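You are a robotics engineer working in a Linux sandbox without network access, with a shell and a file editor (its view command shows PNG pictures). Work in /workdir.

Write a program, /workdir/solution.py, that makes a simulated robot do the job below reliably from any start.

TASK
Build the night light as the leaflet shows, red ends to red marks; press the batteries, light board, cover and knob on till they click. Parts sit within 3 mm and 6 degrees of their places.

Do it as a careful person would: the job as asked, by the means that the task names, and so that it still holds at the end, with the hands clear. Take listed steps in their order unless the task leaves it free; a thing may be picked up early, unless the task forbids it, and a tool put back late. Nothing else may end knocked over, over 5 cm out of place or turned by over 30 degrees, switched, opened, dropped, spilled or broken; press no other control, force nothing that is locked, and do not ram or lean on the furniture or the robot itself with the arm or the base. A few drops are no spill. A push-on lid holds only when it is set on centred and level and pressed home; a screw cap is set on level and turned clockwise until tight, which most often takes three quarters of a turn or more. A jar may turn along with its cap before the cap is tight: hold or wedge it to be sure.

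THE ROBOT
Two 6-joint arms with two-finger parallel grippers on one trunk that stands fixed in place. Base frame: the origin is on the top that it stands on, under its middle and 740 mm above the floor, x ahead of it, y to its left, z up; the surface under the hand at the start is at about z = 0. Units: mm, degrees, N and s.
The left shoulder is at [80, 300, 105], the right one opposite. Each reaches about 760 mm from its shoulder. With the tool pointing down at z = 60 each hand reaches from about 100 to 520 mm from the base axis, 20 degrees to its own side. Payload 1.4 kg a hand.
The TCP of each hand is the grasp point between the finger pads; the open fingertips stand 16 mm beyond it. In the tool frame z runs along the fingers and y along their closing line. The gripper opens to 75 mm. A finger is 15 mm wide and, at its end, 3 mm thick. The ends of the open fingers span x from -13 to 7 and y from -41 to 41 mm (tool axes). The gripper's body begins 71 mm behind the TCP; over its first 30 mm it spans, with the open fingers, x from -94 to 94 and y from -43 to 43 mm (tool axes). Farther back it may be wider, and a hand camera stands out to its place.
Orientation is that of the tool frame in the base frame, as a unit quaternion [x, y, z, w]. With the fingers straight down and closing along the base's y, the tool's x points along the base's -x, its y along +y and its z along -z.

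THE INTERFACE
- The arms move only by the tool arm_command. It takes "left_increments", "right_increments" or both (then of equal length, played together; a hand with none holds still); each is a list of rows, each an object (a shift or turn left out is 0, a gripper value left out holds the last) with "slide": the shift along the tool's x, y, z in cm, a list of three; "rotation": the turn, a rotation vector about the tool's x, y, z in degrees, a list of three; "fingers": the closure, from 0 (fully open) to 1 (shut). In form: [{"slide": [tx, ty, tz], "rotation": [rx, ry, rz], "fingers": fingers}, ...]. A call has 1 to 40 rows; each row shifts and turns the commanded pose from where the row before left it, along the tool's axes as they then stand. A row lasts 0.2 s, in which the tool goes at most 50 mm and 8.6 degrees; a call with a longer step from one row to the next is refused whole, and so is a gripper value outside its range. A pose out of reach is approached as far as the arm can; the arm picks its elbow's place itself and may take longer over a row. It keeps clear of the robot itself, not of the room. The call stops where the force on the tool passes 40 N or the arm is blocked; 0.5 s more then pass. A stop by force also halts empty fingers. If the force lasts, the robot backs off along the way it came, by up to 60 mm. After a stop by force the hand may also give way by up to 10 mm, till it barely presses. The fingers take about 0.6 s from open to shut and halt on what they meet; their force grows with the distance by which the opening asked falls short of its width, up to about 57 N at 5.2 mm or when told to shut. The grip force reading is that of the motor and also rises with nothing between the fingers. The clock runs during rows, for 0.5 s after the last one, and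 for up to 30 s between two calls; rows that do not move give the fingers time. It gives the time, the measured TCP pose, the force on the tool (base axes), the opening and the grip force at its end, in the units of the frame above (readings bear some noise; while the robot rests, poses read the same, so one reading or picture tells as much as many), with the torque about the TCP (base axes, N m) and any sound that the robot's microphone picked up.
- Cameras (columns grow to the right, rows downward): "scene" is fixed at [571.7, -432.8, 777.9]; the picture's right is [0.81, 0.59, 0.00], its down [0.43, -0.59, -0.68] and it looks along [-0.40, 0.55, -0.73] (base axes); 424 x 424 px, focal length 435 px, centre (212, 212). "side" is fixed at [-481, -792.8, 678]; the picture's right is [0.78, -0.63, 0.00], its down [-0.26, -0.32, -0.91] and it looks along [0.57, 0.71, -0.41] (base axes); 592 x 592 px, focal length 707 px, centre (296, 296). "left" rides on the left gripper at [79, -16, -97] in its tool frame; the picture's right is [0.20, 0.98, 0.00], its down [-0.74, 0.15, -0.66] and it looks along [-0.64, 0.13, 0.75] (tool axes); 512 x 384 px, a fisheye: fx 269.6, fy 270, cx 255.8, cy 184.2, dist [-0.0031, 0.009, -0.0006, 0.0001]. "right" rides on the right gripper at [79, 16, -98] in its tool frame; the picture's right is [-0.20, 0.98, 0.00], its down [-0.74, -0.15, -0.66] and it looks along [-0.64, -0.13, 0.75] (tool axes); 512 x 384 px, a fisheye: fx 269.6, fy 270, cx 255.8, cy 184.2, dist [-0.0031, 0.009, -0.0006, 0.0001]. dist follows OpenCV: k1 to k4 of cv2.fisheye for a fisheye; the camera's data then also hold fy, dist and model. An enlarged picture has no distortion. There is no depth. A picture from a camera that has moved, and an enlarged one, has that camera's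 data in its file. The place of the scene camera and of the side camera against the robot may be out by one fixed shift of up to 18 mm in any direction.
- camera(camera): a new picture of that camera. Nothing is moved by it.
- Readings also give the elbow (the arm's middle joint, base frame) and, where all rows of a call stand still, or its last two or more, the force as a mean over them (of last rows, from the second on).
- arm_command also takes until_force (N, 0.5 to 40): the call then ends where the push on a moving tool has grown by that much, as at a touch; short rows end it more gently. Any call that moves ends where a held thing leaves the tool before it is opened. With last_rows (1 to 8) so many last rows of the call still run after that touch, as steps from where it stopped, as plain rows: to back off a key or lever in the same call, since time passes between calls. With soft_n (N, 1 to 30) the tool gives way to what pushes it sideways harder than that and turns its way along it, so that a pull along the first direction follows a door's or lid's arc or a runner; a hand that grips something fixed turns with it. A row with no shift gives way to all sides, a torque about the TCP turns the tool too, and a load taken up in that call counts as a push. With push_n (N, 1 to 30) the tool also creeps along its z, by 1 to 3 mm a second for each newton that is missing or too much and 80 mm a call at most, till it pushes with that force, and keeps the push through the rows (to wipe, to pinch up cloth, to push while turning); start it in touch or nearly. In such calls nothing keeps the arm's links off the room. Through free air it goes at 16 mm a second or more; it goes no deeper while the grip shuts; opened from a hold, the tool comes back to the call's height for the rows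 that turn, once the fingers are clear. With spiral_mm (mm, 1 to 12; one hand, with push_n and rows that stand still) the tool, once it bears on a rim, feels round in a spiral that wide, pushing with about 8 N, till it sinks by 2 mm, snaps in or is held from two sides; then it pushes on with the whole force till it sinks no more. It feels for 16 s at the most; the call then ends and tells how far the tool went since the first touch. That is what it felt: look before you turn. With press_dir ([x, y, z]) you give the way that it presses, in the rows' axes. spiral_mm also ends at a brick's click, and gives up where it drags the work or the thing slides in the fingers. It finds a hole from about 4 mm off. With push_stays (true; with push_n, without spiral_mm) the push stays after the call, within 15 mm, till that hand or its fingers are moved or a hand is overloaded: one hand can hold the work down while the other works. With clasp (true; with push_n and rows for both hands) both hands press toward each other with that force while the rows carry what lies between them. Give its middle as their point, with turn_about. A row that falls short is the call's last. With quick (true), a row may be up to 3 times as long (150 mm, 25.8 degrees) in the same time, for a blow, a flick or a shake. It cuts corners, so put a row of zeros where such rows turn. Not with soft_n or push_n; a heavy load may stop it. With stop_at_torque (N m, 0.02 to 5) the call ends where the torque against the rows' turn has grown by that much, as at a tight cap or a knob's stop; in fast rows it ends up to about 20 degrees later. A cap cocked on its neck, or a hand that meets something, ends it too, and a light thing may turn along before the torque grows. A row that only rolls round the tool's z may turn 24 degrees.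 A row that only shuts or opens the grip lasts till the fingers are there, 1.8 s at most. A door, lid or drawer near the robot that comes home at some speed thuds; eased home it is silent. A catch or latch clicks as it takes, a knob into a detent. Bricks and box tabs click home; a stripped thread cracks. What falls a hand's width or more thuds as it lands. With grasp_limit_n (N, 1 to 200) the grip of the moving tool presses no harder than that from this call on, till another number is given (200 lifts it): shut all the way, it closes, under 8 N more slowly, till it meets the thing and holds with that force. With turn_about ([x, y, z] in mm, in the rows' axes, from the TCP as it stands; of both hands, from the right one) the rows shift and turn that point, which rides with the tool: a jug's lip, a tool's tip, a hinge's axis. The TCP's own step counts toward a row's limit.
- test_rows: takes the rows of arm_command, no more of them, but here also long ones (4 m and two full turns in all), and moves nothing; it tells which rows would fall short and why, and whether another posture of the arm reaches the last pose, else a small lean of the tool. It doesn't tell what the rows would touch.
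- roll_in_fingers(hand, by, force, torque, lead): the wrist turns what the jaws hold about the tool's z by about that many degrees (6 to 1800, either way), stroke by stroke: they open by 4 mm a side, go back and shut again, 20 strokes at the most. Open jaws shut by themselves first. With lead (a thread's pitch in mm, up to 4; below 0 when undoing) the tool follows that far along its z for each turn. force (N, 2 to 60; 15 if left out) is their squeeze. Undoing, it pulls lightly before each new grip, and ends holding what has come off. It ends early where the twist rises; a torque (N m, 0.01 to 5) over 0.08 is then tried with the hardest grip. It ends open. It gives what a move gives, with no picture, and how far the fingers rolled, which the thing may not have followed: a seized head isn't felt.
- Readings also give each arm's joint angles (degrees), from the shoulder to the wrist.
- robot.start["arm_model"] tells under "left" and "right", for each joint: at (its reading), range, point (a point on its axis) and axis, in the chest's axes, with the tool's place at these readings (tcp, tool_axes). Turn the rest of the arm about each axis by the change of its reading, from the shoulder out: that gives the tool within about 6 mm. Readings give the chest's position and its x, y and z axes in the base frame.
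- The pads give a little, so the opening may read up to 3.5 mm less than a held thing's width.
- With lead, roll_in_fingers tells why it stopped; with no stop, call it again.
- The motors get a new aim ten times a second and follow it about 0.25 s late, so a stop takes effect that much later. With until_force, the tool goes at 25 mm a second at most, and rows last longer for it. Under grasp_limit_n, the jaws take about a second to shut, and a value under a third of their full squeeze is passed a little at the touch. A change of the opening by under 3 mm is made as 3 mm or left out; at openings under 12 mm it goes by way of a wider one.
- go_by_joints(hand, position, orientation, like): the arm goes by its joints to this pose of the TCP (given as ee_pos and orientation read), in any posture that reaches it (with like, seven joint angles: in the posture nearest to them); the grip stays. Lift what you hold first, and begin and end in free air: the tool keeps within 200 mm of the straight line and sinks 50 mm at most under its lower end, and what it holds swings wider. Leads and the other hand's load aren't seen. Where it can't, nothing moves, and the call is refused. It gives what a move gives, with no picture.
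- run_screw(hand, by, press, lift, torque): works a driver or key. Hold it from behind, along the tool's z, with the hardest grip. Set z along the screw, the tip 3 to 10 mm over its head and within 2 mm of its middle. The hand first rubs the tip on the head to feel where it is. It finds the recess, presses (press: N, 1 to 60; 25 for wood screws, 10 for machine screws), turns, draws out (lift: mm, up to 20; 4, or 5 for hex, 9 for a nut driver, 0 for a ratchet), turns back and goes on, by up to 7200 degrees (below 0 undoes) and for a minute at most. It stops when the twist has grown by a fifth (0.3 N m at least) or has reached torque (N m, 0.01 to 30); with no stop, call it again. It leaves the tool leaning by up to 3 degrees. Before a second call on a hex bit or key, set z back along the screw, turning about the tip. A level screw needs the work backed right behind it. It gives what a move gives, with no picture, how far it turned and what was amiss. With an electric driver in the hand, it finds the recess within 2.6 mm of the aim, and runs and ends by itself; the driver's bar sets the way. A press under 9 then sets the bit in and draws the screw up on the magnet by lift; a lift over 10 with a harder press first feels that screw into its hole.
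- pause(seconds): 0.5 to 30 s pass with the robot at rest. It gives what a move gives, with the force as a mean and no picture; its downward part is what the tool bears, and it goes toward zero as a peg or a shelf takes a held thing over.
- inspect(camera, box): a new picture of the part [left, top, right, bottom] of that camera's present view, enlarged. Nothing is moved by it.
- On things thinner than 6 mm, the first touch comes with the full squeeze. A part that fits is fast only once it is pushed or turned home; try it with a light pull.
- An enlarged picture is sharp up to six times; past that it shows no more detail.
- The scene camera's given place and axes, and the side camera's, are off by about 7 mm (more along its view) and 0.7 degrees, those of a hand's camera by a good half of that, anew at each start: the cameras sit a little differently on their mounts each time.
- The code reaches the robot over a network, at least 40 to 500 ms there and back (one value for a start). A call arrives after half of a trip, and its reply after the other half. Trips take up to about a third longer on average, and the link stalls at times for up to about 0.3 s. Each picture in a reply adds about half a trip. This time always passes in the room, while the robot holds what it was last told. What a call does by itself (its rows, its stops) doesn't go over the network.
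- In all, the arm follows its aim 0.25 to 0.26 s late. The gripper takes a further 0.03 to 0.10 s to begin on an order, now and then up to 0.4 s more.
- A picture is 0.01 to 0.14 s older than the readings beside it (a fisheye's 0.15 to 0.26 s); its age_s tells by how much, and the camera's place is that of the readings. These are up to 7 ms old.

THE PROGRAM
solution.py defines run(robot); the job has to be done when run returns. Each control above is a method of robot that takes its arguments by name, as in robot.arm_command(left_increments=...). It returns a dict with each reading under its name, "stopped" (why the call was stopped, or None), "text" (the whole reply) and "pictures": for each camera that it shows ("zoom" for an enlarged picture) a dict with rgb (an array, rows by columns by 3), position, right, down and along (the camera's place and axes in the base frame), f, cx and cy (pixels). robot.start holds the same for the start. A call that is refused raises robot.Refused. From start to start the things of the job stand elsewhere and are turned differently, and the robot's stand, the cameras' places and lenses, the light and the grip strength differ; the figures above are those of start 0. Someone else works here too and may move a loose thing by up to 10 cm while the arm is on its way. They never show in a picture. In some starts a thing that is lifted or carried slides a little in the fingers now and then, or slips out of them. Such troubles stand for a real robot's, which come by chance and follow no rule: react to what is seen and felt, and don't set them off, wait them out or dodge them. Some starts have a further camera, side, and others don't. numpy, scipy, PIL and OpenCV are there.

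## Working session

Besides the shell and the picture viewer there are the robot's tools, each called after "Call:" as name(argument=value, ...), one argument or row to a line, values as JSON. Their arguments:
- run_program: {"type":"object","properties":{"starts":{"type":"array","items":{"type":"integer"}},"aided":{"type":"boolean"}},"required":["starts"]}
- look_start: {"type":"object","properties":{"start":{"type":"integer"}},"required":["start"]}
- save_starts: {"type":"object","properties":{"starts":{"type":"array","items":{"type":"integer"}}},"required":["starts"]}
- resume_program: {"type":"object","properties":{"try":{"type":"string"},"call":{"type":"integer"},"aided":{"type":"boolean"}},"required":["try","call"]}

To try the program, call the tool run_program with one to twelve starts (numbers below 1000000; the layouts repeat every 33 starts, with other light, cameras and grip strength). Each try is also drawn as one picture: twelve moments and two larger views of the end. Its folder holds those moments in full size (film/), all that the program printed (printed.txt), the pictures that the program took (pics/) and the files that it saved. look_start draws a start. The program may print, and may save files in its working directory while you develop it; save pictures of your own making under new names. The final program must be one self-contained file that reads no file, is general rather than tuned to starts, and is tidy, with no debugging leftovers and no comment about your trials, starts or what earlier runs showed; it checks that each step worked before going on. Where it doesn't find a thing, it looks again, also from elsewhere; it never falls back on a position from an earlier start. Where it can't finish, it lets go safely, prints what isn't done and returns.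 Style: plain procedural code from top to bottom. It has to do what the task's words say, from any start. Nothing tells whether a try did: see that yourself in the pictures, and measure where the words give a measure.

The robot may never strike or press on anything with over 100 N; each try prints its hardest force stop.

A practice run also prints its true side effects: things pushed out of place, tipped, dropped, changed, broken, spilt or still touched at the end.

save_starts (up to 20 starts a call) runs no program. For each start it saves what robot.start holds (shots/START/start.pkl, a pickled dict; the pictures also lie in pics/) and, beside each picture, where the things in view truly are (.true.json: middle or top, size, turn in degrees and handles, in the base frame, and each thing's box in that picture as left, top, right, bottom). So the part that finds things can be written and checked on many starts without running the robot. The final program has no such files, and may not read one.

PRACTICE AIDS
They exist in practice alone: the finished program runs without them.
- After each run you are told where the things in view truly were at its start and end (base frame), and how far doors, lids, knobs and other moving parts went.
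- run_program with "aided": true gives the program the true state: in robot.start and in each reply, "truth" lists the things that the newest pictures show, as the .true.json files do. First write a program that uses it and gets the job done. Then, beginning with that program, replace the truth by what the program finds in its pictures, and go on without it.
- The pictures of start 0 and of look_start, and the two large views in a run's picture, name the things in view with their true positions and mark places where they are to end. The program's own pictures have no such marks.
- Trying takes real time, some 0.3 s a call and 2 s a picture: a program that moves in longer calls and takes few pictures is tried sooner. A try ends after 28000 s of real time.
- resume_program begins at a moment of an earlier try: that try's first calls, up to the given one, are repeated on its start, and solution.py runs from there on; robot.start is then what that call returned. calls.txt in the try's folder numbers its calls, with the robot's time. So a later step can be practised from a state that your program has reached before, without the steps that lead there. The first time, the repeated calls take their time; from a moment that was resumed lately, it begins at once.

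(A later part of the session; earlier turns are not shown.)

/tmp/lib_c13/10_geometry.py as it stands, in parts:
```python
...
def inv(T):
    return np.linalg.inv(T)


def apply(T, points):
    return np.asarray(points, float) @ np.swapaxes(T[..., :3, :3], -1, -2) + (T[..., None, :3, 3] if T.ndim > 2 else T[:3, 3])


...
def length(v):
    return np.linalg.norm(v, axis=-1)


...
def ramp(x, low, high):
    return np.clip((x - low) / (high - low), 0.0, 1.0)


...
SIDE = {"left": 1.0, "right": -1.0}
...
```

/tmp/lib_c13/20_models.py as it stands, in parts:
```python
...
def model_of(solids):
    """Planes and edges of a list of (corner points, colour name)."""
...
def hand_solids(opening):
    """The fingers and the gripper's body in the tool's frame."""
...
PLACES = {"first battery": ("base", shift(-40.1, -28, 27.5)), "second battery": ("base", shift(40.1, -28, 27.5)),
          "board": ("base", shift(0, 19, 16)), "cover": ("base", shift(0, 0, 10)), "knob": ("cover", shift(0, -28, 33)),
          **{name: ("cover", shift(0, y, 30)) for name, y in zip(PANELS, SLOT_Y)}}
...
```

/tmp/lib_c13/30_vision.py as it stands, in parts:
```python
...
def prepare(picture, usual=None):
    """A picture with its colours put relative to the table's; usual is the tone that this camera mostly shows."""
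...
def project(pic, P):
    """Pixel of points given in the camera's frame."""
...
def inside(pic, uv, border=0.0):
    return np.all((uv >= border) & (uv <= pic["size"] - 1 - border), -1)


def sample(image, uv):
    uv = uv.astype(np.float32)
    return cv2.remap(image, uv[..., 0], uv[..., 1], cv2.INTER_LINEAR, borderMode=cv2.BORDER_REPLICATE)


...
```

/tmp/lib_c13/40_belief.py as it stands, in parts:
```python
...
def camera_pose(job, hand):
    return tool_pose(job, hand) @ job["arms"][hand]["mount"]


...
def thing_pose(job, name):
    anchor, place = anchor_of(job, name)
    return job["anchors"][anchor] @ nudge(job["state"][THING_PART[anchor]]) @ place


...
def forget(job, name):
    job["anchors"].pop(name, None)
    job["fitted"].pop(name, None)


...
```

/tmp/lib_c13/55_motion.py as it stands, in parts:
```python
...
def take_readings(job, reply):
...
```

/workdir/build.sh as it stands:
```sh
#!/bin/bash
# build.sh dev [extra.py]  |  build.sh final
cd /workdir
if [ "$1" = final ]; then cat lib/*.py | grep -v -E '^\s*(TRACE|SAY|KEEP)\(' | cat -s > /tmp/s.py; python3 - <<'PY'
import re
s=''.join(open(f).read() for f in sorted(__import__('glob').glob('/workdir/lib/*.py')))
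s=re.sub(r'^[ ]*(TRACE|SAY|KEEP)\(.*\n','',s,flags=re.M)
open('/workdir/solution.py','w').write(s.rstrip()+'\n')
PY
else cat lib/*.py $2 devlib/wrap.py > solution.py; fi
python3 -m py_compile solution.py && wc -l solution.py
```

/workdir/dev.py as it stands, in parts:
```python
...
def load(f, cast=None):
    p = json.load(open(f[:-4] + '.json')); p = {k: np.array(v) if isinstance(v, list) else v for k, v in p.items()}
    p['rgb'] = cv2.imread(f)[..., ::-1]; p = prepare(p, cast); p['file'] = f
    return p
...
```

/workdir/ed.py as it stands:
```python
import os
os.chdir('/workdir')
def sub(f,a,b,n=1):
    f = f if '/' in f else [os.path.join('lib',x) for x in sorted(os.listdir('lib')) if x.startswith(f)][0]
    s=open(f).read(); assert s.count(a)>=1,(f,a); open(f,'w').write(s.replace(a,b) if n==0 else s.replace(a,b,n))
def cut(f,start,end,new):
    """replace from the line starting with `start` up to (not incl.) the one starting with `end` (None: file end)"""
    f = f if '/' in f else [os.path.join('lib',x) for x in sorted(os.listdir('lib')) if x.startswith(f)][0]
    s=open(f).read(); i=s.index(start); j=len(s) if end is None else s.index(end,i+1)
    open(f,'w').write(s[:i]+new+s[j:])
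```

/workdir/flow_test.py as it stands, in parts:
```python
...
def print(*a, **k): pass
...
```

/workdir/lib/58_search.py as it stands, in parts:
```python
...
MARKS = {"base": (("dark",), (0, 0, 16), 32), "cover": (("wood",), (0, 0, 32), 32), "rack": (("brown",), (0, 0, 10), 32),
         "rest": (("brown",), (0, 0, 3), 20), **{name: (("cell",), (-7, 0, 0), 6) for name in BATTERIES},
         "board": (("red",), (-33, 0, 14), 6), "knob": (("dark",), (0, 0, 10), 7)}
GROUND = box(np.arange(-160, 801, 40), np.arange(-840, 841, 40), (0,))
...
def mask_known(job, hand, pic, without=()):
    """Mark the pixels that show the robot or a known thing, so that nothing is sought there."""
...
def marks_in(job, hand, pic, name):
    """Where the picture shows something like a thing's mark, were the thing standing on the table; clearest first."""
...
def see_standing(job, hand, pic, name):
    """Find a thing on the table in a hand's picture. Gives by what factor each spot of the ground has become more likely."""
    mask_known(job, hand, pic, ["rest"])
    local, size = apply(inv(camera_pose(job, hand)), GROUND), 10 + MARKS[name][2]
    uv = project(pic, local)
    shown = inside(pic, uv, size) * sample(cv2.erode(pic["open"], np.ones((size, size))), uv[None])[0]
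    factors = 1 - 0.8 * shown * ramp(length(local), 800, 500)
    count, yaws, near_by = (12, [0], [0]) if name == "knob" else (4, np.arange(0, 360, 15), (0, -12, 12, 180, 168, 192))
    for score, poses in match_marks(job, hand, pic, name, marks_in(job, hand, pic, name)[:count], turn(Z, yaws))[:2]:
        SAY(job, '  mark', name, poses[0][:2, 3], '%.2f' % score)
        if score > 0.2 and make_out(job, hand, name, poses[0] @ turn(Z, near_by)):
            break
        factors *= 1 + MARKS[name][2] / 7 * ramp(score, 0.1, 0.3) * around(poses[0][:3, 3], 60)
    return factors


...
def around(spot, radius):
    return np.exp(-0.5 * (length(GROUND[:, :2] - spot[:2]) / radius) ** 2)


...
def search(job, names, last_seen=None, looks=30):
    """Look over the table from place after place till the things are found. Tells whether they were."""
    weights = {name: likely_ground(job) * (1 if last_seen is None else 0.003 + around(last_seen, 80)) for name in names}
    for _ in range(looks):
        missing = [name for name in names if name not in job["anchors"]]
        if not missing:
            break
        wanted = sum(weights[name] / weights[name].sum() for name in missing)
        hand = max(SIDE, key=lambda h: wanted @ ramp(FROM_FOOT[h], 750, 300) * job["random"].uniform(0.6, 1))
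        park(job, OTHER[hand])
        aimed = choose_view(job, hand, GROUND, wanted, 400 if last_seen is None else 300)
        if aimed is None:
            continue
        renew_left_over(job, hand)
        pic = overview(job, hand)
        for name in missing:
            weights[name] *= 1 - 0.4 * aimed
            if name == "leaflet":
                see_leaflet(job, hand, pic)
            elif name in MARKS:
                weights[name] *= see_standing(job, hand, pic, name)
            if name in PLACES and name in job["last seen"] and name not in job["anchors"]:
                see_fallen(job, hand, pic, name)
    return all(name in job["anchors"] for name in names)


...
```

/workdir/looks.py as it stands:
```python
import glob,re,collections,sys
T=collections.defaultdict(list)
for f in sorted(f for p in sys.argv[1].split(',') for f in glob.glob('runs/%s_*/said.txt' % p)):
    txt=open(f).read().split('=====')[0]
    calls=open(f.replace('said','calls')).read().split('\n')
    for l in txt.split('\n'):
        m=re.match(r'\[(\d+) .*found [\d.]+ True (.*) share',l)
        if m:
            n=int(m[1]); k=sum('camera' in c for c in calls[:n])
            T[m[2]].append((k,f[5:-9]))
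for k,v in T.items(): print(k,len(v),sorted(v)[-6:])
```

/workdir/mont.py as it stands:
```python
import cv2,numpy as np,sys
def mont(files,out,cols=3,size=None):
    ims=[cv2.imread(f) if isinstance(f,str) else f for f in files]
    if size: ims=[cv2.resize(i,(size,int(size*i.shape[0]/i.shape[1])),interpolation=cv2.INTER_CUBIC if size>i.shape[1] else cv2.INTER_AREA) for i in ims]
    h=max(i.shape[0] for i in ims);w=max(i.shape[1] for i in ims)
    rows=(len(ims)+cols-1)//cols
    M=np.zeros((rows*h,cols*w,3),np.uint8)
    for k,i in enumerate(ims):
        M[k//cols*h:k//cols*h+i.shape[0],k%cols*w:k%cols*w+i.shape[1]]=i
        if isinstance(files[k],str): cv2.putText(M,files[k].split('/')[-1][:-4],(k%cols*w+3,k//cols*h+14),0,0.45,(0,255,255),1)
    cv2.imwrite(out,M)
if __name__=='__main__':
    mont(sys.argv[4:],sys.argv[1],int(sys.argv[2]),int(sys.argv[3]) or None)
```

```bash
cd /workdir; python looks.py 050; grep -E "battery" runs/050_start129/said.txt | grep -v mark | tail -32; grep -B12 -A6 "SETBACK" runs/050_start129/said.txt | cut -c1-170; echo ---- 126; grep -B8 -A8 "SETBACK" runs/050_start126/said.txt | cut -c1-170
```

```text
cover 12 [(3, '050_start131'), (4, '050_start123'), (5, '050_start121'), (5, '050_start126'), (5, '050_start127'), (6, '050_start124')]
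board 12 [(5, '050_start126'), (6, '050_start129'), (7, '050_start124'), (7, '050_start127'), (8, '050_start130'), (9, '050_start123')]
knob 12 [(3, '050_start131'), (5, '050_start124'), (5, '050_start126'), (8, '050_start123'), (11, '050_start127'), (37, '050_start121')]
rack 12 [(3, '050_start127'), (3, '050_start131'), (4, '050_start130'), (5, '050_start124'), (5, '050_start125'), (6, '050_start126')]
first battery 12 [(3, '050_start128'), (3, '050_start131'), (4, '050_start123'), (5, '050_start124'), (5, '050_start126'), (5, '050_start127')]
second battery 12 [(5, '050_start126'), (5, '050_start128'), (5, '050_start131'), (6, '050_start127'), (7, '050_start125'), (10, '050_start124')]
base 12 [(3, '050_start125'), (4, '050_start120'), (4, '050_start123'), (5, '050_start124'), (5, '050_start126'), (5, '050_start127')]
rest 11 [(8, '050_start125'), (9, '050_start131'), (10, '050_start130'), (11, '050_start124'), (12, '050_start123'), (33, '050_start121')]
[24 26s]   #10 found 0.84 True first battery share 0.93 n 79 odd 11 moved [  4.5   7.3 -18.4  -1.7  -4.5   7.9]
[31 38s]   #14 found 0.80 True second battery share 0.89 n 82 odd 12 moved [-1.5 -1.9 -4.6 -0.3 -0.5 -8.4]
[51 78s] ===== first battery left score 130 True out [0. 0. 1.] pitch 0
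[53 84s]   MOVED? first battery 43.513247037166664
[53 84s]   #18 observe first battery share 0.79 n 72 odd 43 moved [ 0.3 -2.4 -2.2  2.2  0.2  0.8]
[55 88s]   #19 observe first battery share 1.00 n 116 odd 6 moved [ 3.4  2.  -1.8  0.2  2.7  0.6]
[60 96s] closed first battery 12.9 [ 0.3 -1.   0.6  0.   0.2 -0.3]
[62 98s]   #20 held first battery share 0.98 n 82 odd -1 moved [-0.9  0.2  0.7  0.1  2.3  0.5]
[65 104s]   #22 held first battery share 0.93 n 80 odd -1 moved [-0.5  0.   0.6  0.1  0.6  0.4]
[72 113s] try first battery base (0, 0) 0
[73 115s] down first battery [ 0.2  0.6  5.   0.1 -0.1  0.3] [ 0.2 -0.8  3.4]
[80 126s]   #24 observe first battery share 0.89 n 102 odd 2 moved [-1.2 -0.1  0.5 -0.2 -1.5 -0.7]
[80 126s] ===== second battery right score 50 True out [0. 0. 1.] pitch 20
[83 140s]   #25 observe second battery share 0.98 n 44 odd 5 moved [ 13.5 -23.7   4.5  -0.9   3.9  -1.1]
[83 140s] ===== second battery left score 3 False out [0. 0. 1.] pitch 0
[86 152s]   #26 observe second battery share 0.97 n 120 odd 3 moved [-0.8 -3.  -0.7 -0.1 -1.3  0.5]
[88 156s] closed second battery 13.0 [-0.2 -0.9  0.1  0.1 -0.  -0.1]
[90 159s]   #27 held second battery share 0.90 n 74 odd -1 moved [ 0.1 -0.2  0.6  0.  -0.7  0.1]
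[90 159s] halt second battery [181.5 166.6   7.4]
[92 168s]   #28 held second battery share 0.87 n 73 odd -1 moved [ 0.  -0.1  0.1 -0.   0.1  0.1]
[103 183s]   #29 observe second battery share 0.90 n 78 odd 1 moved [ 1.3 -5.  -1.3  0.  -1.2  0.3]
[103 183s] ===== second battery right score 134 True out [0. 0. 1.] pitch 20
[106 196s]   #30 observe second battery share 0.93 n 105 odd 4 moved [ 1.2  1.4 11.1  1.1 -0.7 -0.2]
[108 202s]   #31 observe second battery share 0.94 n 116 odd 3 moved [-4.4  1.   5.8  0.8  0.7 -0. ]
[110 204s]   #32 observe second battery share 0.97 n 146 odd 5 moved [-1.6 -0.7  0.5  1.   0.2 -0.1]
[113 209s] closed second battery 12.7 [ 1.2 -0.1 -0.1 -0.   0.1  0.3]
[115 211s]   #33 held second battery share 0.74 n 75 odd -1 moved [-2.3 -0.1  1.2  0.3 -0.2 -0.3]
[120 222s]   #36 held second battery share 0.84 n 81 odd -1 moved [-0.  -0.1  0.   0.2 -0.  -0.3]
[127 231s] try second battery base (0, 0) 0
[128 233s] down second battery [-0.1  0.9  5.   0.2  0.1 -0.1] [-0.3  0.7  3.1]
[135 244s]   #38 observe second battery share 0.87 n 87 odd 1 moved [-0.8 -0.4 -0.1  0.2  0.   0.4]
[60 96s] closed first battery 12.9 [ 0.3 -1.   0.6  0.   0.2 -0.3]
[62 98s]   #20 held first battery share 0.98 n 82 odd -1 moved [-0.9  0.2  0.7  0.1  2.3  0.5]
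[64 104s]   #21 observe base share 0.95 n 325 odd 3 moved [-1.  -2.6  2.  -0.8 -1.2  0. ]
[65 104s]   #22 held first battery share 0.93 n 80 odd -1 moved [-0.5  0.   0.6  0.1  0.6  0.4]
[67 107s]   #23 observe base share 0.87 n 333 odd 3 moved [-0.3 -1.4  0.2 -0.1 -0.2 -0.1]
[72 113s]     unsettled [ 0.2  0.6 -0.2 -0.2 -0.2 -0.2]
[72 113s] try first battery base (0, 0) 0
[73 115s] down first battery [ 0.2  0.6  5.   0.1 -0.1  0.3] [ 0.2 -0.8  3.4]
[75 119s]   pressed 11 True [0.1 1.2 9.2]
[80 126s]   #24 observe first battery share 0.89 n 102 odd 2 moved [-1.2 -0.1  0.5 -0.2 -1.5 -0.7]
[80 126s] ===== second battery right score 50 True out [0. 0. 1.] pitch 20
[83 140s]   #25 observe second battery share 0.98 n 44 odd 5 moved [ 13.5 -23.7   4.5  -0.9   3.9  -1.1]
[83 140s] SETBACK the right hand found no way
[83 140s] ===== second battery left score 3 False out [0. 0. 1.] pitch 0
[86 152s]   #26 observe second battery share 0.97 n 120 odd 3 moved [-0.8 -3.  -0.7 -0.1 -1.3  0.5]
[88 156s] closed second battery 13.0 [-0.2 -0.9  0.1  0.1 -0.  -0.1]
[90 159s]   #27 held second battery share 0.90 n 74 odd -1 moved [ 0.1 -0.2  0.6  0.  -0.7  0.1]
[90 159s] halt second battery [181.5 166.6   7.4]
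[92 168s]   #28 held second battery share 0.87 n 73 odd -1 moved [ 0.  -0.1  0.1 -0.   0.1  0.1]
---- 126
[147 288s] try board base (0, 0) 0
[148 290s] down board [-0.5  1.5  1.8  0.5  0.3 -0. ] [ 1.8 -4.   3.3]
[151 296s]   pressed 16 True [ 0.5 -0.9 15.9]
[156 303s]   #44 observe board share 0.89 n 247 odd 3 moved [-1.8  0.5 -0.6  0.5 -1.2  0.3]
[156 303s] ===== cover left score 3 False out [0. 0. 1.] pitch 0
[158 308s]   #45 observe cover share 0.92 n 348 odd 1 moved [-0.1  0.3 -0.1  0.1  0.4  0.1]
[161 313s] closed cover 49.3 [-0.9 -0.2 -0.9 -0.3 -0.  -0.1]
[162 316s]   STOPPED stopped in row 9 (left hand): the held thing left the tool; the commanded pose is now the measured one 0.0
[162 316s] SETBACK the cover slipped out of the fingers
[164 318s]   mark cover [318.1 115.9] 0.51
[165 318s]   #46 found 0.65 True cover share 0.99 n 401 odd 0 moved [15.7  2.8 -0.5  0.1  0.1  1.5]
[165 318s] ===== cover right score -13 False out [0. 0. 1.] pitch 25
[168 331s]   #47 observe cover share 0.99 n 316 odd 1 moved [ 0.2  1.   1.1  0.2 -0.2 -0. ]
[170 332s]   #48 observe cover share 0.98 n 318 odd 15 moved [ 1.7 -2.   0.1  0.1 -0.1 -0.3]
[174 339s] closed cover 49.0 [ 0.4 -0.1  1.7 -0.1  0.1  0.1]
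[176 342s]   #49 held cover share 0.96 n 230 odd -1 moved [ 0.1  0.2  0.1  0.3  0.  -0. ]
[176 342s] halt cover [234.6 110.4   0. ]
[178 346s]   #50 held cover share 0.95 n 228 odd -1 moved [ 0.   0.2 -0.2  0.2 -0.  -0. ]
[189 363s]   #51 observe cover share 1.00 n 277 odd 0 moved [ 0.6 -2.3  0.5  0.1 -0.  -0.3]
[189 363s] ===== cover left score 130 True out [0. 0. 1.] pitch 25
[192 376s]   #52 observe cover share 0.99 n 302 odd 1 moved [-1.1  0.3  0.5 -0.   0.2  0.1]
[194 382s] closed cover 49.0 [ 1.  -0.2 -0.9  0.   0.1 -0.1]
[196 385s]   #53 held cover share 0.91 n 215 odd -1 moved [ 0.4  0.  -0.3 -0.1  0.1  0.2]
[198 390s]   STOPPED stopped in row 13 (left hand): the held thing left the tool; the commanded pose is now the measured one 0.0
[198 390s] SETBACK the cover slipped out of the fingers
[200 393s]   mark cover [262.9 116.3] 0.50
[201 393s]   #54 found 0.59 True cover share 0.98 n 357 odd 1 moved [ 2.2  1.4  0.2 -0.3 -0.3 -9.6]
[201 393s] ===== cover left score 65 True out [0. 0. 1.] pitch 25
[203 398s]   #55 observe cover share 0.99 n 309 odd 1 moved [-0.1 -0.  -0.2  0.1  0.1  0.3]
[207 405s] closed cover 49.0 [ 0.5  0.6  0.7 -0.1  0.  -0.2]
[209 408s]   #56 held cover share 0.91 n 209 odd -1 moved [-1.1  0.1  0.3  0.1  0.2 -0. ]
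[211 414s]   #57 observe base share 0.82 n 89 odd 5 moved [-1.3 -0.5 -1.   0.3 -0.2  0.7]
[213 418s]   #58 held cover share 0.88 n 203 odd -1 moved [ 0.2  0.2 -0.2  0.1 -0.3 -0.1]
```

```bash
cd /workdir; grep -E "=====|try |SETBACK|halt|STOPPED|rocked|closed" runs/050_start121/said.txt | cut -c1-150; echo; tail -45 runs/050_start122/said.txt | cut -c1-150
```

```text
[170 262s] ===== first battery right score 109 True out [0. 0. 1.] pitch 10
[180 282s] closed first battery 12.9 [ 0.5  2.1 -0.1 -0.4 -0.2 -0.1]
[192 306s] try first battery base (0, 0) 0
[200 322s] ===== second battery left score 128 True out [0. 0. 1.] pitch 15
[212 350s] closed second battery 12.9 [ 0.3 -0.4 -0.6  0.1  0.1 -0. ]
[226 377s] try second battery base (0, 0) 0
[234 392s] ===== board left score 3 False out [0. 0. 1.] pitch 0
[243 410s] closed board 35.1 [-0.1  0.3  0.3 -0.1 -0.  -0. ]
[245 412s] halt board [338.8  72.6   0. ]
[258 437s] ===== board right score 128 True out [0. 0. 1.] pitch 10
[266 458s] closed board 35.1 [ 0.3  0.3 -0.2 -0.  -0.1  0.1]
[276 478s] try board base (0, 0) 0
[285 495s] ===== cover right score 144 True out [0. 0. 1.] pitch 5
[290 510s] closed cover 49.2 [ 0.3  0.1 -0.2  0.1  0.1 -0.1]
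[302 537s] try cover base (0, 0) 0
[311 556s] ===== knob left score 111 True out [0. 0. 1.] pitch 30
[320 584s] closed knob 21.1 [-0.7  0.9  0.3 -0.1 -0.   0.3]
[336 619s] try knob cover (0, 0) 0
[345 637s] ===== wave right score 140 True out [0. 0. 1.] pitch 0
[352 658s] closed wave 3.3 [ 0.1  0.7 -0.   0.2 -0.1 -0.2]
[362 678s] try wave cover (0, 0) 0
[371 693s] ===== hill right score 133 True out [0. 0. 1.] pitch 5
[380 711s] closed hill 3.0 [ 1.1 -0.1  0.2 -0.  -0.1  0.3]
[393 737s] try hill cover (0, 0) 0
[402 752s] ===== mountain right score 123 True out [0. 0. 1.] pitch 20
[409 767s] closed mountain 3.0 [-0.3  0.  -0.2  0.   0.1  0.1]
[421 791s] try mountain cover (0, 0) 0
[430 806s] ===== sun right score 138 True out [0. 0. 1.] pitch 15
[435 820s] closed sun 3.3 [-0.5  0.2  0.4  0.2  0.2 -0.1]
[447 840s] try sun cover (0, 0) 0

[250 438s] down mountain [ 0.2 -0.7 -0.8] [-0.6  0.9  3.1]
[254 442s]   #70 observe mountain share 0.88 n 74 odd 2 moved [ 1.2 -0.2 -0.1  0.1 -0.7  0.3]
[254 442s] ===== sun right score 129 True out [0. 0. 1.] pitch 15
[256 450s]   MOVED? rack 39.41752971360493
[256 450s]   #71 observe rack share 0.85 n 181 odd 35 moved [ 0.7 -0.9 -2.4 -2.  -0.3 -0.6]
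[258 451s]   #72 observe rack share 0.84 n 178 odd 24 moved [-0.1  0.  -2.3 -1.4 -0.4  0.2]
[261 456s] closed sun 3.1 [-0.3  0.1 -1.  -0.3 -0.5  0. ]
[263 457s]   #73 held sun share 0.95 n 125 odd -1 moved [-0.9 -0.3  1.4  0.1  0.2  0.3]
[265 465s]   #74 observe cover share 1.00 n 82 odd 1 moved [-0.3  0.4  0.1  0.2  0.1  0.1]
[266 465s]   #75 held sun share 0.98 n 129 odd -1 moved [ 0.3 -0.   0.4  0.1 -0.2  0.2]
[268 467s]   #76 observe cover share 1.00 n 79 odd 0 moved [-0.1  0.2  0.   0.2  0.1  0. ]
[273 473s]     unsettled [ 1.2  0.7  0.2 -0.1  0.2  0.2]
[273 473s] try sun cover (0, 0) 1
[274 475s] down sun [ 6.4 -0.4 10.7] [0.6 1.  0. ]
[275 477s] down sun [ 0.3  0.  10.3] [1.7 1.  0.8]
[276 478s] down sun [-0.3  0.5 10.3] [2.1 0.  0.6]
[277 480s] down sun [-0.4 -0.5  6.4] [-0.7 -0.3 -1.2]
[278 482s] down sun [ 1.  -0.3 -0.6] [-0.1 -0.1  2.1]
[282 486s]   #77 observe sun share 1.00 n 149 odd 2 moved [ 0.3  0.2 -0.8  2.8  0.  -0.1]
[284 492s]   #78 observe wave share 1.00 n 91 odd 0 moved [-0.2  0.  -0.6  0.5 -0.1  0.3]
[285 492s]   #79 observe cover share 0.99 n 71 odd 1 moved [ 0.1 -0.4  0.  -0.1  0.2 -0.1]
[286 492s]   #80 observe wave share 1.00 n 93 odd 0 moved [-0.2  0.4 -0.5  0.5 -0.2  0.3]
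[287 492s]   #81 observe hill share 1.00 n 66 odd 1 moved [ 0.3 -0.5 -0.4 -0.3 -0.1 -0.1]
[288 492s]   #82 observe mountain share 1.00 n 73 odd 0 moved [-0.2  0.5 -0.1  0.4  0.2  0. ]
[289 492s]   #83 observe sun share 1.00 n 79 odd 2 moved [-0.2 -0.3 -0.6  2.4 -0.  -0.3]
[289 492s] ===== sun right score 129 True out [0. 0. 1.] pitch 15
[291 500s]   #84 observe sun share 0.96 n 121 odd 0 moved [-0.1  0.7 -0.1  0.6  0.2 -0.2]
[293 504s] closed sun 3.1 [-0.1  0.4  0.1 -0.  -0.2  0.2]
[295 506s]   #85 held sun share 0.98 n 122 odd -1 moved [ 0.2  0.3 -0.   0.3 -0.2  0.1]
[297 508s]   #86 observe cover share 1.00 n 81 odd 0 moved [ 0.2 -0.   0.4  0.1 -0.  -0.1]
[298 508s]   #87 held sun share 0.98 n 129 odd -1 moved [-0.2  0.1  0.1  0.1  0.   0.1]
[300 511s]   #88 observe cover share 1.00 n 80 odd 0 moved [-0.2  0.2  0.2  0.1  0.1  0.1]
[302 513s] try sun cover (0, 0) 1
[303 515s] down sun [ 7.  -0.5 11.1] [0.6 1.9 1.1]
[304 517s] down sun [ 0.2 -0.   9.5] [1.3 1.4 0.9]
[305 518s] down sun [-0.6 -0.2  9.2] [1.6 0.9 1.4]
[306 520s] down sun [-0.3 -0.8  5.2] [-1.2 -0.8 -1.8]
[307 522s] down sun [ 0.7 -0.3 -0.4] [-1.5 -0.3  1.6]
[311 526s]   #89 observe sun share 0.58 n 64 odd 1 moved [ 0.4 -0.6 -0.2  0.4  0.1  0.5]
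[313 532s]   #90 observe wave share 1.00 n 96 odd 1 moved [-0.8 -0.  -0.9  0.2 -0.   0.3]
[314 532s]   #91 observe cover share 1.00 n 72 odd 1 moved [-0.2 -0.6 -0.2 -0.3 -0.  -0.1]
[315 532s]   #92 observe wave share 0.99 n 119 odd 0 moved [-0.3  0.5 -0.6  0.2 -0.   0.3]
[316 532s]   #93 observe hill share 1.00 n 68 odd 1 moved [ 0.1 -0.5 -0.5 -0.5  0.1  0.2]
[317 532s]   #94 observe mountain share 0.97 n 64 odd 1 moved [-0.2  1.   0.   0.7  0.1  0.2]
[318 532s]   #95 observe sun share 1.00 n 63 odd 2 moved [-0.  -1.1 -0.9 -0.9  0.2  0.2]
```

```bash
cd /workdir; rm -f v/*.png; cat > t.py <<'E'
exec(open('lib.py').read())
run, name = sys.argv[1], sys.argv[2]
L = pickle.load(open(f'runs/{run}/log.pkl', 'rb'))
late = [k for k in L['jobs'] if name in pickle.loads(L['jobs'][k])['anchors']][0]
count = {'left': 0, 'right': 0}; ims = []
files = {h: sorted(glob.glob(f'runs/{run}/pics/*_{h}.png'), key=lambda f: int(os.path.basename(f).split('_')[0]))[1:] for h in SIDE}
for n, (call, kw, reply, _) in enumerate(L['log'][:late[0] + 1]):
    if 'left_ee_pos' in reply: reading = reply
    if call != 'camera' or kw['camera'] not in SIDE: continue
    hand = kw['camera']; f = files[hand][count[hand]]; count[hand] += 1
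    job = {'goals': dict(PLACES), **pickle.loads(L['jobs'][late])}; take_readings(job, reading)
    known = thing_pose(job, name)
    p = dict(reply['pictures'][hand], rgb=cv2.imread(f)[..., ::-1])
    pic = prepare(p, job['arms'][hand]['tone']); pic['hand'] = model_of(hand_solids(job['arms'][hand]['opening'])), inv(job['arms'][hand]['mount'])
    local = apply(inv(camera_pose(job, hand)) @ known, [(0, 0, 9)])
    forget(job, name); mask_known(job, hand, pic, ['rest']); uv = project(pic, local)
    ins = inside(pic, uv)[0]; op = sample(pic['open'], uv[None])[0, 0]
    marks = marks_in(job, hand, pic, name); rank = [k for k, m in enumerate(marks) if length(m[:2] - known[:2, 3]) < 25]
    print(n, hand, uv[0].round(), ins, op, 'dist %.0f' % length(local[0]), 'rank', rank, len(marks))
    if ins:
        im = cv2.imread(f); im = (im * (0.55 + 0.45 * pic['open'][..., None])).astype(np.uint8); im[..., 2] = np.where(pic['open'] < 0.5, np.minimum(im[..., 2] + 40., 255), im[..., 2])
        cv2.circle(im, tuple(int(v) for v in uv[0]), 22, (0, 255, 0), 1); cv2.imwrite('v/k%03d.png' % n, im); ims.append('v/k%03d.png' % n)
os.system('python mont.py v/a.png 5 400 ' + ' '.join(ims[:20]))
E
python t.py 050_start121 knob
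```

```text
20 right [ 322. -213.] False 1.0 dist 505 rank [] 7
30 right [ 537. -229.] False 0.0 dist 512 rank [] 12
36 right [ 303. -129.] False 0.0 dist 441 rank [] 13
42 right [173. -10.] False 1.0 dist 487 rank [] 11
47 right [-193.  -60.] False 0.0 dist 622 rank [] 16
51 right [644. 211.] False 1.0 dist 706 rank [] 10
55 right [646. 111.] False 1.0 dist 726 rank [] 10
59 right [606. 287.] False 0.0 dist 752 rank [] 12
63 right [  99. -390.] False 1.0 dist 459 rank [] 18
68 right [251. 420.] False 0.0 dist 563 rank [] 15
72 right [450. 291.] True 0.0 dist 735 rank [] 7
76 right [561. 309.] False 0.0 dist 695 rank [] 11
80 right [ 270. -337.] False 0.0 dist 465 rank [] 21
84 right [311. 389.] False 0.0 dist 647 rank [] 13
88 right [274. 435.] False 0.0 dist 607 rank [] 13
92 right [309. 411.] False 0.0 dist 661 rank [] 13
96 right [662. 297.] False 0.0 dist 660 rank [] 12
100 right [ -70. -244.] False 0.0 dist 468 rank [] 20
104 right [-129. -218.] False 0.0 dist 480 rank [] 18
108 right [ -85. -259.] False 0.0 dist 496 rank [] 26
112 right [396. 368.] True 0.0 dist 710 rank [] 11
116 right [527. 380.] False 0.0 dist 691 rank [] 14
120 right [516. 367.] False 0.0 dist 739 rank [] 14
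124 right [438. 357.] True 0.0 dist 743 rank [] 13
128 right [ 182. -392.] False 0.0 dist 421 rank [] 25
132 right [ 256. -364.] False 0.0 dist 443 rank [] 23
136 right [466. 355.] True 0.0 dist 688 rank [] 13
140 right [-101. -235.] False 0.0 dist 504 rank [] 21
144 right [-256.   65.] False 0.0 dist 616 rank [] 16
148 right [-131. -164.] False 0.0 dist 564 rank [] 13
152 right [544. -92.] False 0.0 dist 530 rank [] 9
156 right [566.  94.] False 0.0 dist 577 rank [] 10
159 right [532. 447.] False 0.0 dist 838 rank [] 6
161 right [651. -59.] False 0.0 dist 535 rank [] 15
165 right [ 451. -119.] False 0.0 dist 399 rank [] 11
169 right [387.  87.] True 0.6875 dist 447 rank [0] 22
```

View /workdir/v/a.png

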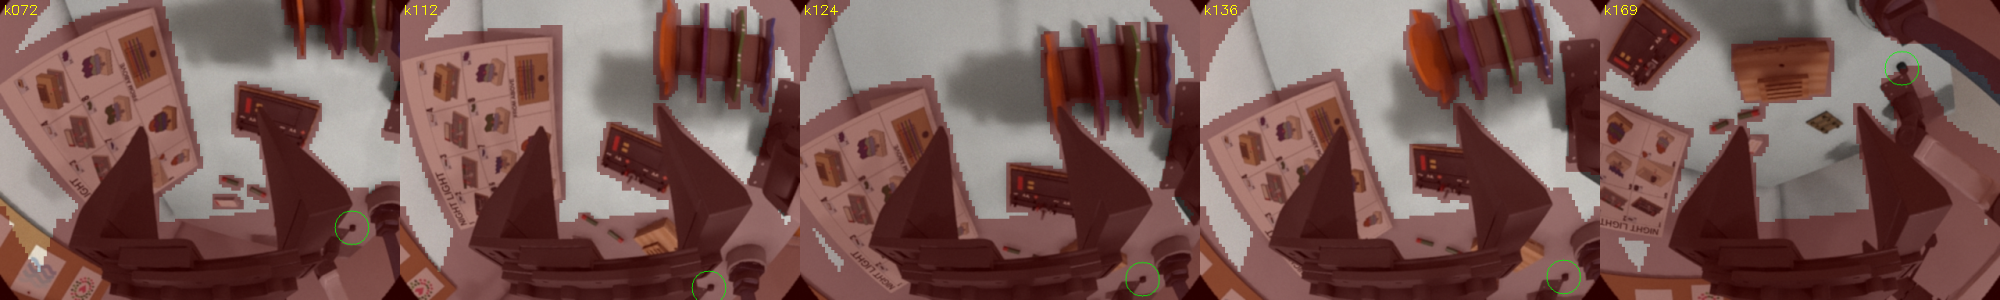

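```bash
cd /workdir; sed '/=====/q' runs/050_start121/said.txt | grep -E "knob" | cut -c1-90 | awk '{printf "%s %s %s %s %s %s %s %s %s\n",$1,$3,$4,$5,$6,$7,$8,$9,$10}' | paste - - | head -80; rm v/*.png; python mont.py v/a.png 6 300 runs/050_start121/t0{20,21,22,23,24,25,26,27,28,29,30,31}.jpg
```

```text
[26 mark knob [ 189.8 -355.5] 0.36  	[27 #11 found 0.36 False knob share 0.07 n
[27 mark knob [ 240.1 -358.5] 0.35  	[28 #12 found 0.26 False knob share 0.08 n
[32 mark knob [ 221.8 -370.5] 0.29  	[33 #15 found 0.20 False knob share 0.12 n
[33 mark knob [ 498.7 -797.2] 0.28  	[34 #16 found 0.36 False knob share 0.18 n
[38 mark knob [ 242.4 -369.9] 0.33  	[39 #18 found 0.27 False knob share 0.22 n
[39 mark knob [ 192.7 -363.2] 0.32  	[40 #19 found 0.28 False knob share 0.15 n
[43 mark knob [ 129.2 -360.1] 0.49  	[44 #21 found 0.30 False knob share 0.29 n
[44 mark knob [ 261.4 -246. ] 0.32 	[45 #22 found 0.52 False knob share 0.44 n
[47 mark knob [ 646.3 -813.6] 0.56  	[48 #23 found 0.55 False knob share 0.31 n
[48 mark knob [ 195. -370.7] 0.54  	[49 #24 found 0.53 False knob share 0.43 n
[51 mark knob [ 184.2 -460.4] 0.46  	[52 #25 found 0.17 False knob share 0.44 n
[52 mark knob [ 182.1 -373.3] 0.40  	[53 #26 found 0.24 False knob share 0.46 n
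[55 mark knob [ 180.8 -211.4] 0.42  	[56 #27 found 0.39 False knob share 0.36 n
[56 mark knob [ 188. -199.4] 0.42  	[57 #28 found 0.39 False knob share 0.30 n
[59 mark knob [ 562.6 -810.7] 0.41  	[60 #29 found 0.09 False knob share 0.16 n
[60 mark knob [ 175.7 -376.6] 0.27  	[61 #30 found 0.08 False knob share 0.07 n
[63 mark knob [ -12. -511.] 0.34  	[64 #31 found 0.36 False knob share 0.15 n
[64 mark knob [ 82.4 -418.1] 0.30  	[65 #32 found 0.29 False knob share 0.18 n
[68 mark knob [ 291.2 -378.3] 0.51  	[69 #33 found 0.46 False knob share 0.40 n
[69 mark knob [ 243.7 -381.3] 0.47  	[70 #34 found 0.24 False knob share 0.23 n
[72 mark knob [ 286.4 -366.3] 0.35  	[73 mark knob [ 106.5 -282.6] 0.32  
[74 #35 found 0.22 False knob share 0.17 n	[76 mark knob [ 612.6 -834. ] 0.54 
[77 #36 found 0.37 False knob share 0.30 n	[77 mark knob [ 217.7 -377. ] 0.44 
[78 #37 found 0.17 False knob share 0.29 n	[80 mark knob [ -2. -503.6] 0.36  
[81 #38 found 0.36 False knob share 0.17 n	[81 mark knob [ 194.1 -363.5] 0.30  
[82 #39 found 0.30 False knob share 0.23 n	[84 mark knob [ 286.4 -378.1] 0.56  
[85 mark knob [ 240.8 -379.6] 0.50  	[86 #40 found 0.26 False knob share 0.47 n
[88 mark knob [ 239. -380.5] 0.55  	[89 #41 found 0.30 False knob share 0.50 n
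[89 mark knob [ 338.3 -151.6] 0.37  	[92 mark knob [ 190.2 -381.3] 0.39  
[93 mark knob [ 238.4 -378.2] 0.37  	[96 mark knob [ 171.6 -374.1] 0.52  
[97 #42 found 0.27 False knob share 0.03 n	[97 mark knob [ 555.1 -798.5] 0.44  
[98 #43 found 0.34 False knob share 0.39 n	[100 mark knob [ -45. -504.2] 0.33  
[101 #44 found 0.34 False knob share 0.12 n	[101 mark knob [ 193.7 -363.8] 0.33  
[102 #45 found 0.31 False knob share 0.12 n	[104 mark knob [ 535. -798.9] 0.33  
[105 mark knob [ 193.2 -365.3] 0.33  	[106 #46 found 0.40 False knob share 0.14 n
[108 mark knob [ 192. -367.4] 0.32  	[109 #47 found 0.33 False knob share 0.16 n
[109 mark knob [-139.5 -515.7] 0.31   	[110 #48 found 0.41 False knob share 0.18 n
[112 mark knob [ 3.5 -177. ] 0.38 	[113 #49 found 0.33 False knob share 0.17 n
[113 mark knob [ 242.7 -462.4] 0.36  	[116 mark knob [ 629.1 -831.7] 0.52  
[117 #50 found 0.45 False knob share 0.33 n	[117 mark knob [ 619.5 -821.8] 0.51  
[118 #51 found 0.46 False knob share 0.32 n	[120 mark knob [ 633.3 -842.9] 0.50  
[121 #52 found 0.56 False knob share 0.29 n	[121 mark knob [ 602.4 -814.7] 0.50  
[122 #53 found 0.53 False knob share 0.32 n	[124 mark knob [ 244.8 -463. ] 0.37 
[125 #54 found 0.30 False knob share 0.13 n	[125 mark knob [ 243.8 -371.1] 0.35  
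[126 #55 found 0.44 False knob share 0.06 n	[128 mark knob [ 82.7 -425.7] 0.46  
[129 #56 found 0.24 False knob share 0.16 n	[129 mark knob [ 279.3 -810.6] 0.25  
[132 mark knob [ -14.6 -533.1] 0.37  	[133 #57 found 0.36 False knob share 0.10 n
[133 mark knob [ 240.8 -368.3] 0.37  	[134 #58 found 0.27 False knob share 0.22 n
[136 mark knob [ 263.7 -377.7] 0.44  	[137 #59 found -0.01 False knob share 0.08 n
[137 mark knob [ 192.7 -363.1] 0.34  	[140 mark knob [ -54. -463.9] 0.42  
[141 #60 found 0.38 False knob share 0.23 n	[141 mark knob [ 192.9 -366.8] 0.31  
[142 #61 found 0.38 False knob share 0.15 n	[144 mark knob [ -10.2 -360.2] 0.55  
[145 #62 found 0.33 False knob share 0.23 n	[145 mark knob [ 241.2 -370.2] 0.54  
[146 #63 found 0.53 False knob share 0.19 n	[148 mark knob [ 650. -805.3] 0.50  
[149 #64 found 0.66 False knob share 0.42 n	[149 mark knob [ 243.8 -366.9] 0.47  
[150 #65 found 0.61 False knob share 0.08 n	[161 mark knob [ 605. -802.5] 0.33  
[162 #68 found 0.42 False knob share 0.35 n	[162 mark knob [ 291.9 -354.8] 0.31  
[163 #69 found 0.16 False knob share 0.25 n	[165 mark knob [ 330.2 -148.8] 0.24  
[166 #70 found 0.09 False knob share 0.00 n	[166 mark knob [ 279.4 -138.2] 0.22  
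[167 #71 found 0.07 False knob share 0.00 n	[169 mark knob [ 49. 171.9] 0.69  
[170 #72 found 0.75 True knob share 0.96 n	
```

View /workdir/v/a.png

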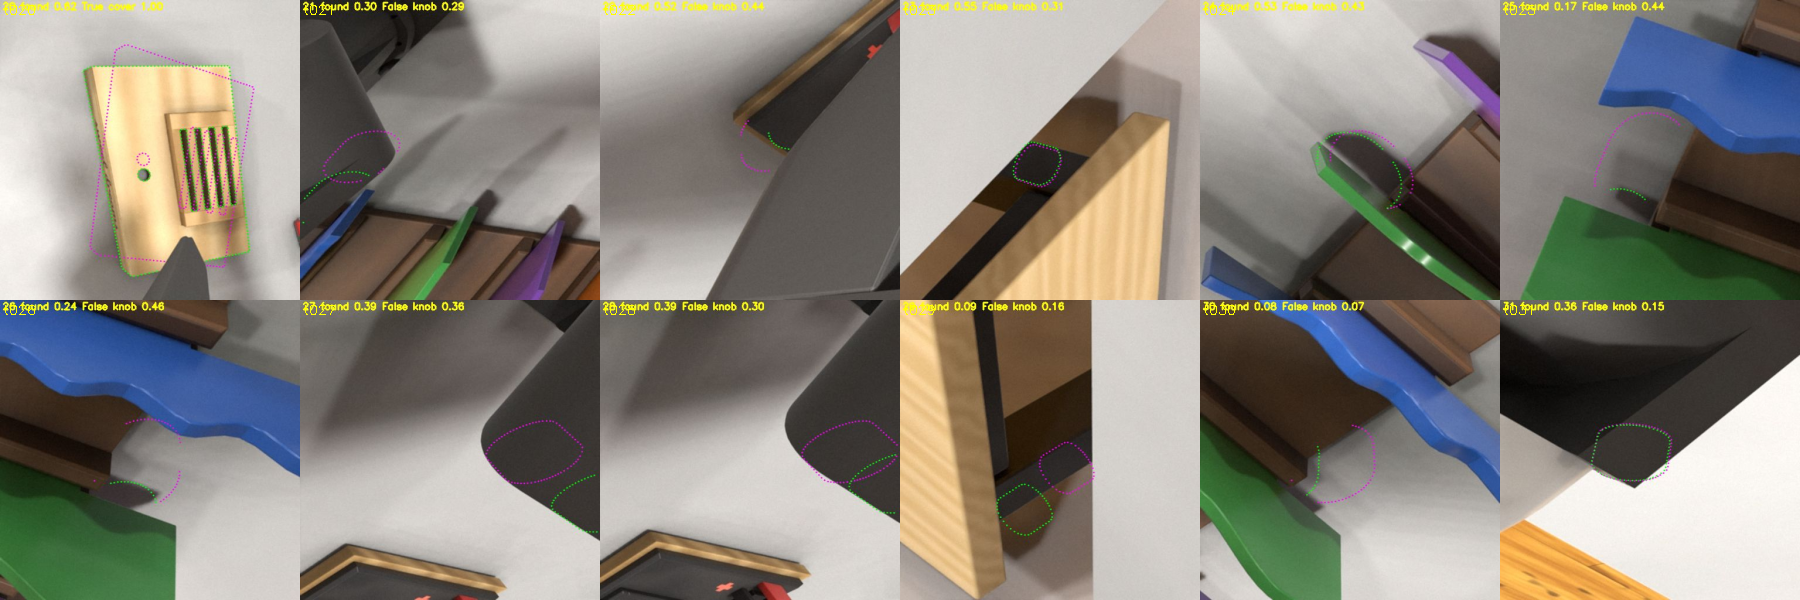

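```bash
cd /workdir; python - <<'E'
from ed import *
sub('58','''    """Find a thing on the table in a hand's picture. Gives by what factor each spot of the ground has become more likely."""''',
'''    """Find a thing on the table in a hand's picture. Gives how well each spot of the ground shows, and how much it looks like it."""''')
sub('58','''    factors = 1 - 0.8 * shown * ramp(length(local), 800, 500)
''','''    hints = np.zeros(len(GROUND))
''')
sub('58','''        factors *= 1 + MARKS[name][2] / 7 * ramp(score, 0.1, 0.3) * around(poses[0][:3, 3], 60)
    return factors
''','''        hints = np.maximum(hints, ramp(score, 0.1, 0.7) * around(poses[0][:3, 3], 60))
    return shown * ramp(length(local), 800, 500), hints
''')
sub('58','''    for _ in range(looks):
''','''    lures = dict.fromkeys(names, 1)
    for _ in range(looks):
''')
sub('58','''        wanted = sum(weights[name] / weights[name].sum() for name in missing)
''','''        wanted = sum(lures[name] * weights[name] / np.sum(lures[name] * weights[name]) for name in missing)
''')
sub('58','''                weights[name] *= see_standing(job, hand, pic, name)
''','''                shown, hints = see_standing(job, hand, pic, name)
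                weights[name] *= 1 - 0.8 * shown
                lures[name] = np.maximum(lures[name], 1 + 7 * hints)
''')
E
cat devlib/exp4.py; cat chk.py | head -30
```

```text
def run(robot):
    job = begin(robot)
    for hand in SIDE:
        raise_hand(job, hand)
        find_mount(job, hand)
    survey(job)
    KEEP(job, 'surveyed')
"""chk.py RUNGLOB: compare the surveyed poses with the truth"""
from lib import *
for d in sorted(glob.glob(f'runs/{sys.argv[1]}*'), key=lambda d:int(d.split('start')[1])):
    s=int(d.split('start')[1]); job,L=load_job(d[5:],'surveyed'); T=layout(s); out=[]
    P=thing_poses(job)
    for n in ['leaflet',*MARKS]:
        if n not in P: out.append(n[:3]+':MISSING'); continue
        c=[T[k] for k in (BATTERIES if n in BATTERIES else [n]) if k in T]
        if not c: out.append(n[:3]+':?'); continue
        g=min((gap(t,P[n]) for t in c),key=lambda g:length(g[:3]))
        out.append('%s:%.0f/%.0f'%(n[:3],length(g[:3]),0 if n=='knob' else abs(g[5]) if n not in('rest',) else min(abs(g[5]),180-abs(g[5]))))
    print(s,' '.join(out),'looks',sum(e[0]=='camera' for e in L['log']),'calls',len(L['log']))
```

```bash
cd /workdir; ./build.sh dev devlib/exp4.py
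```

```text
2361 solution.py
```

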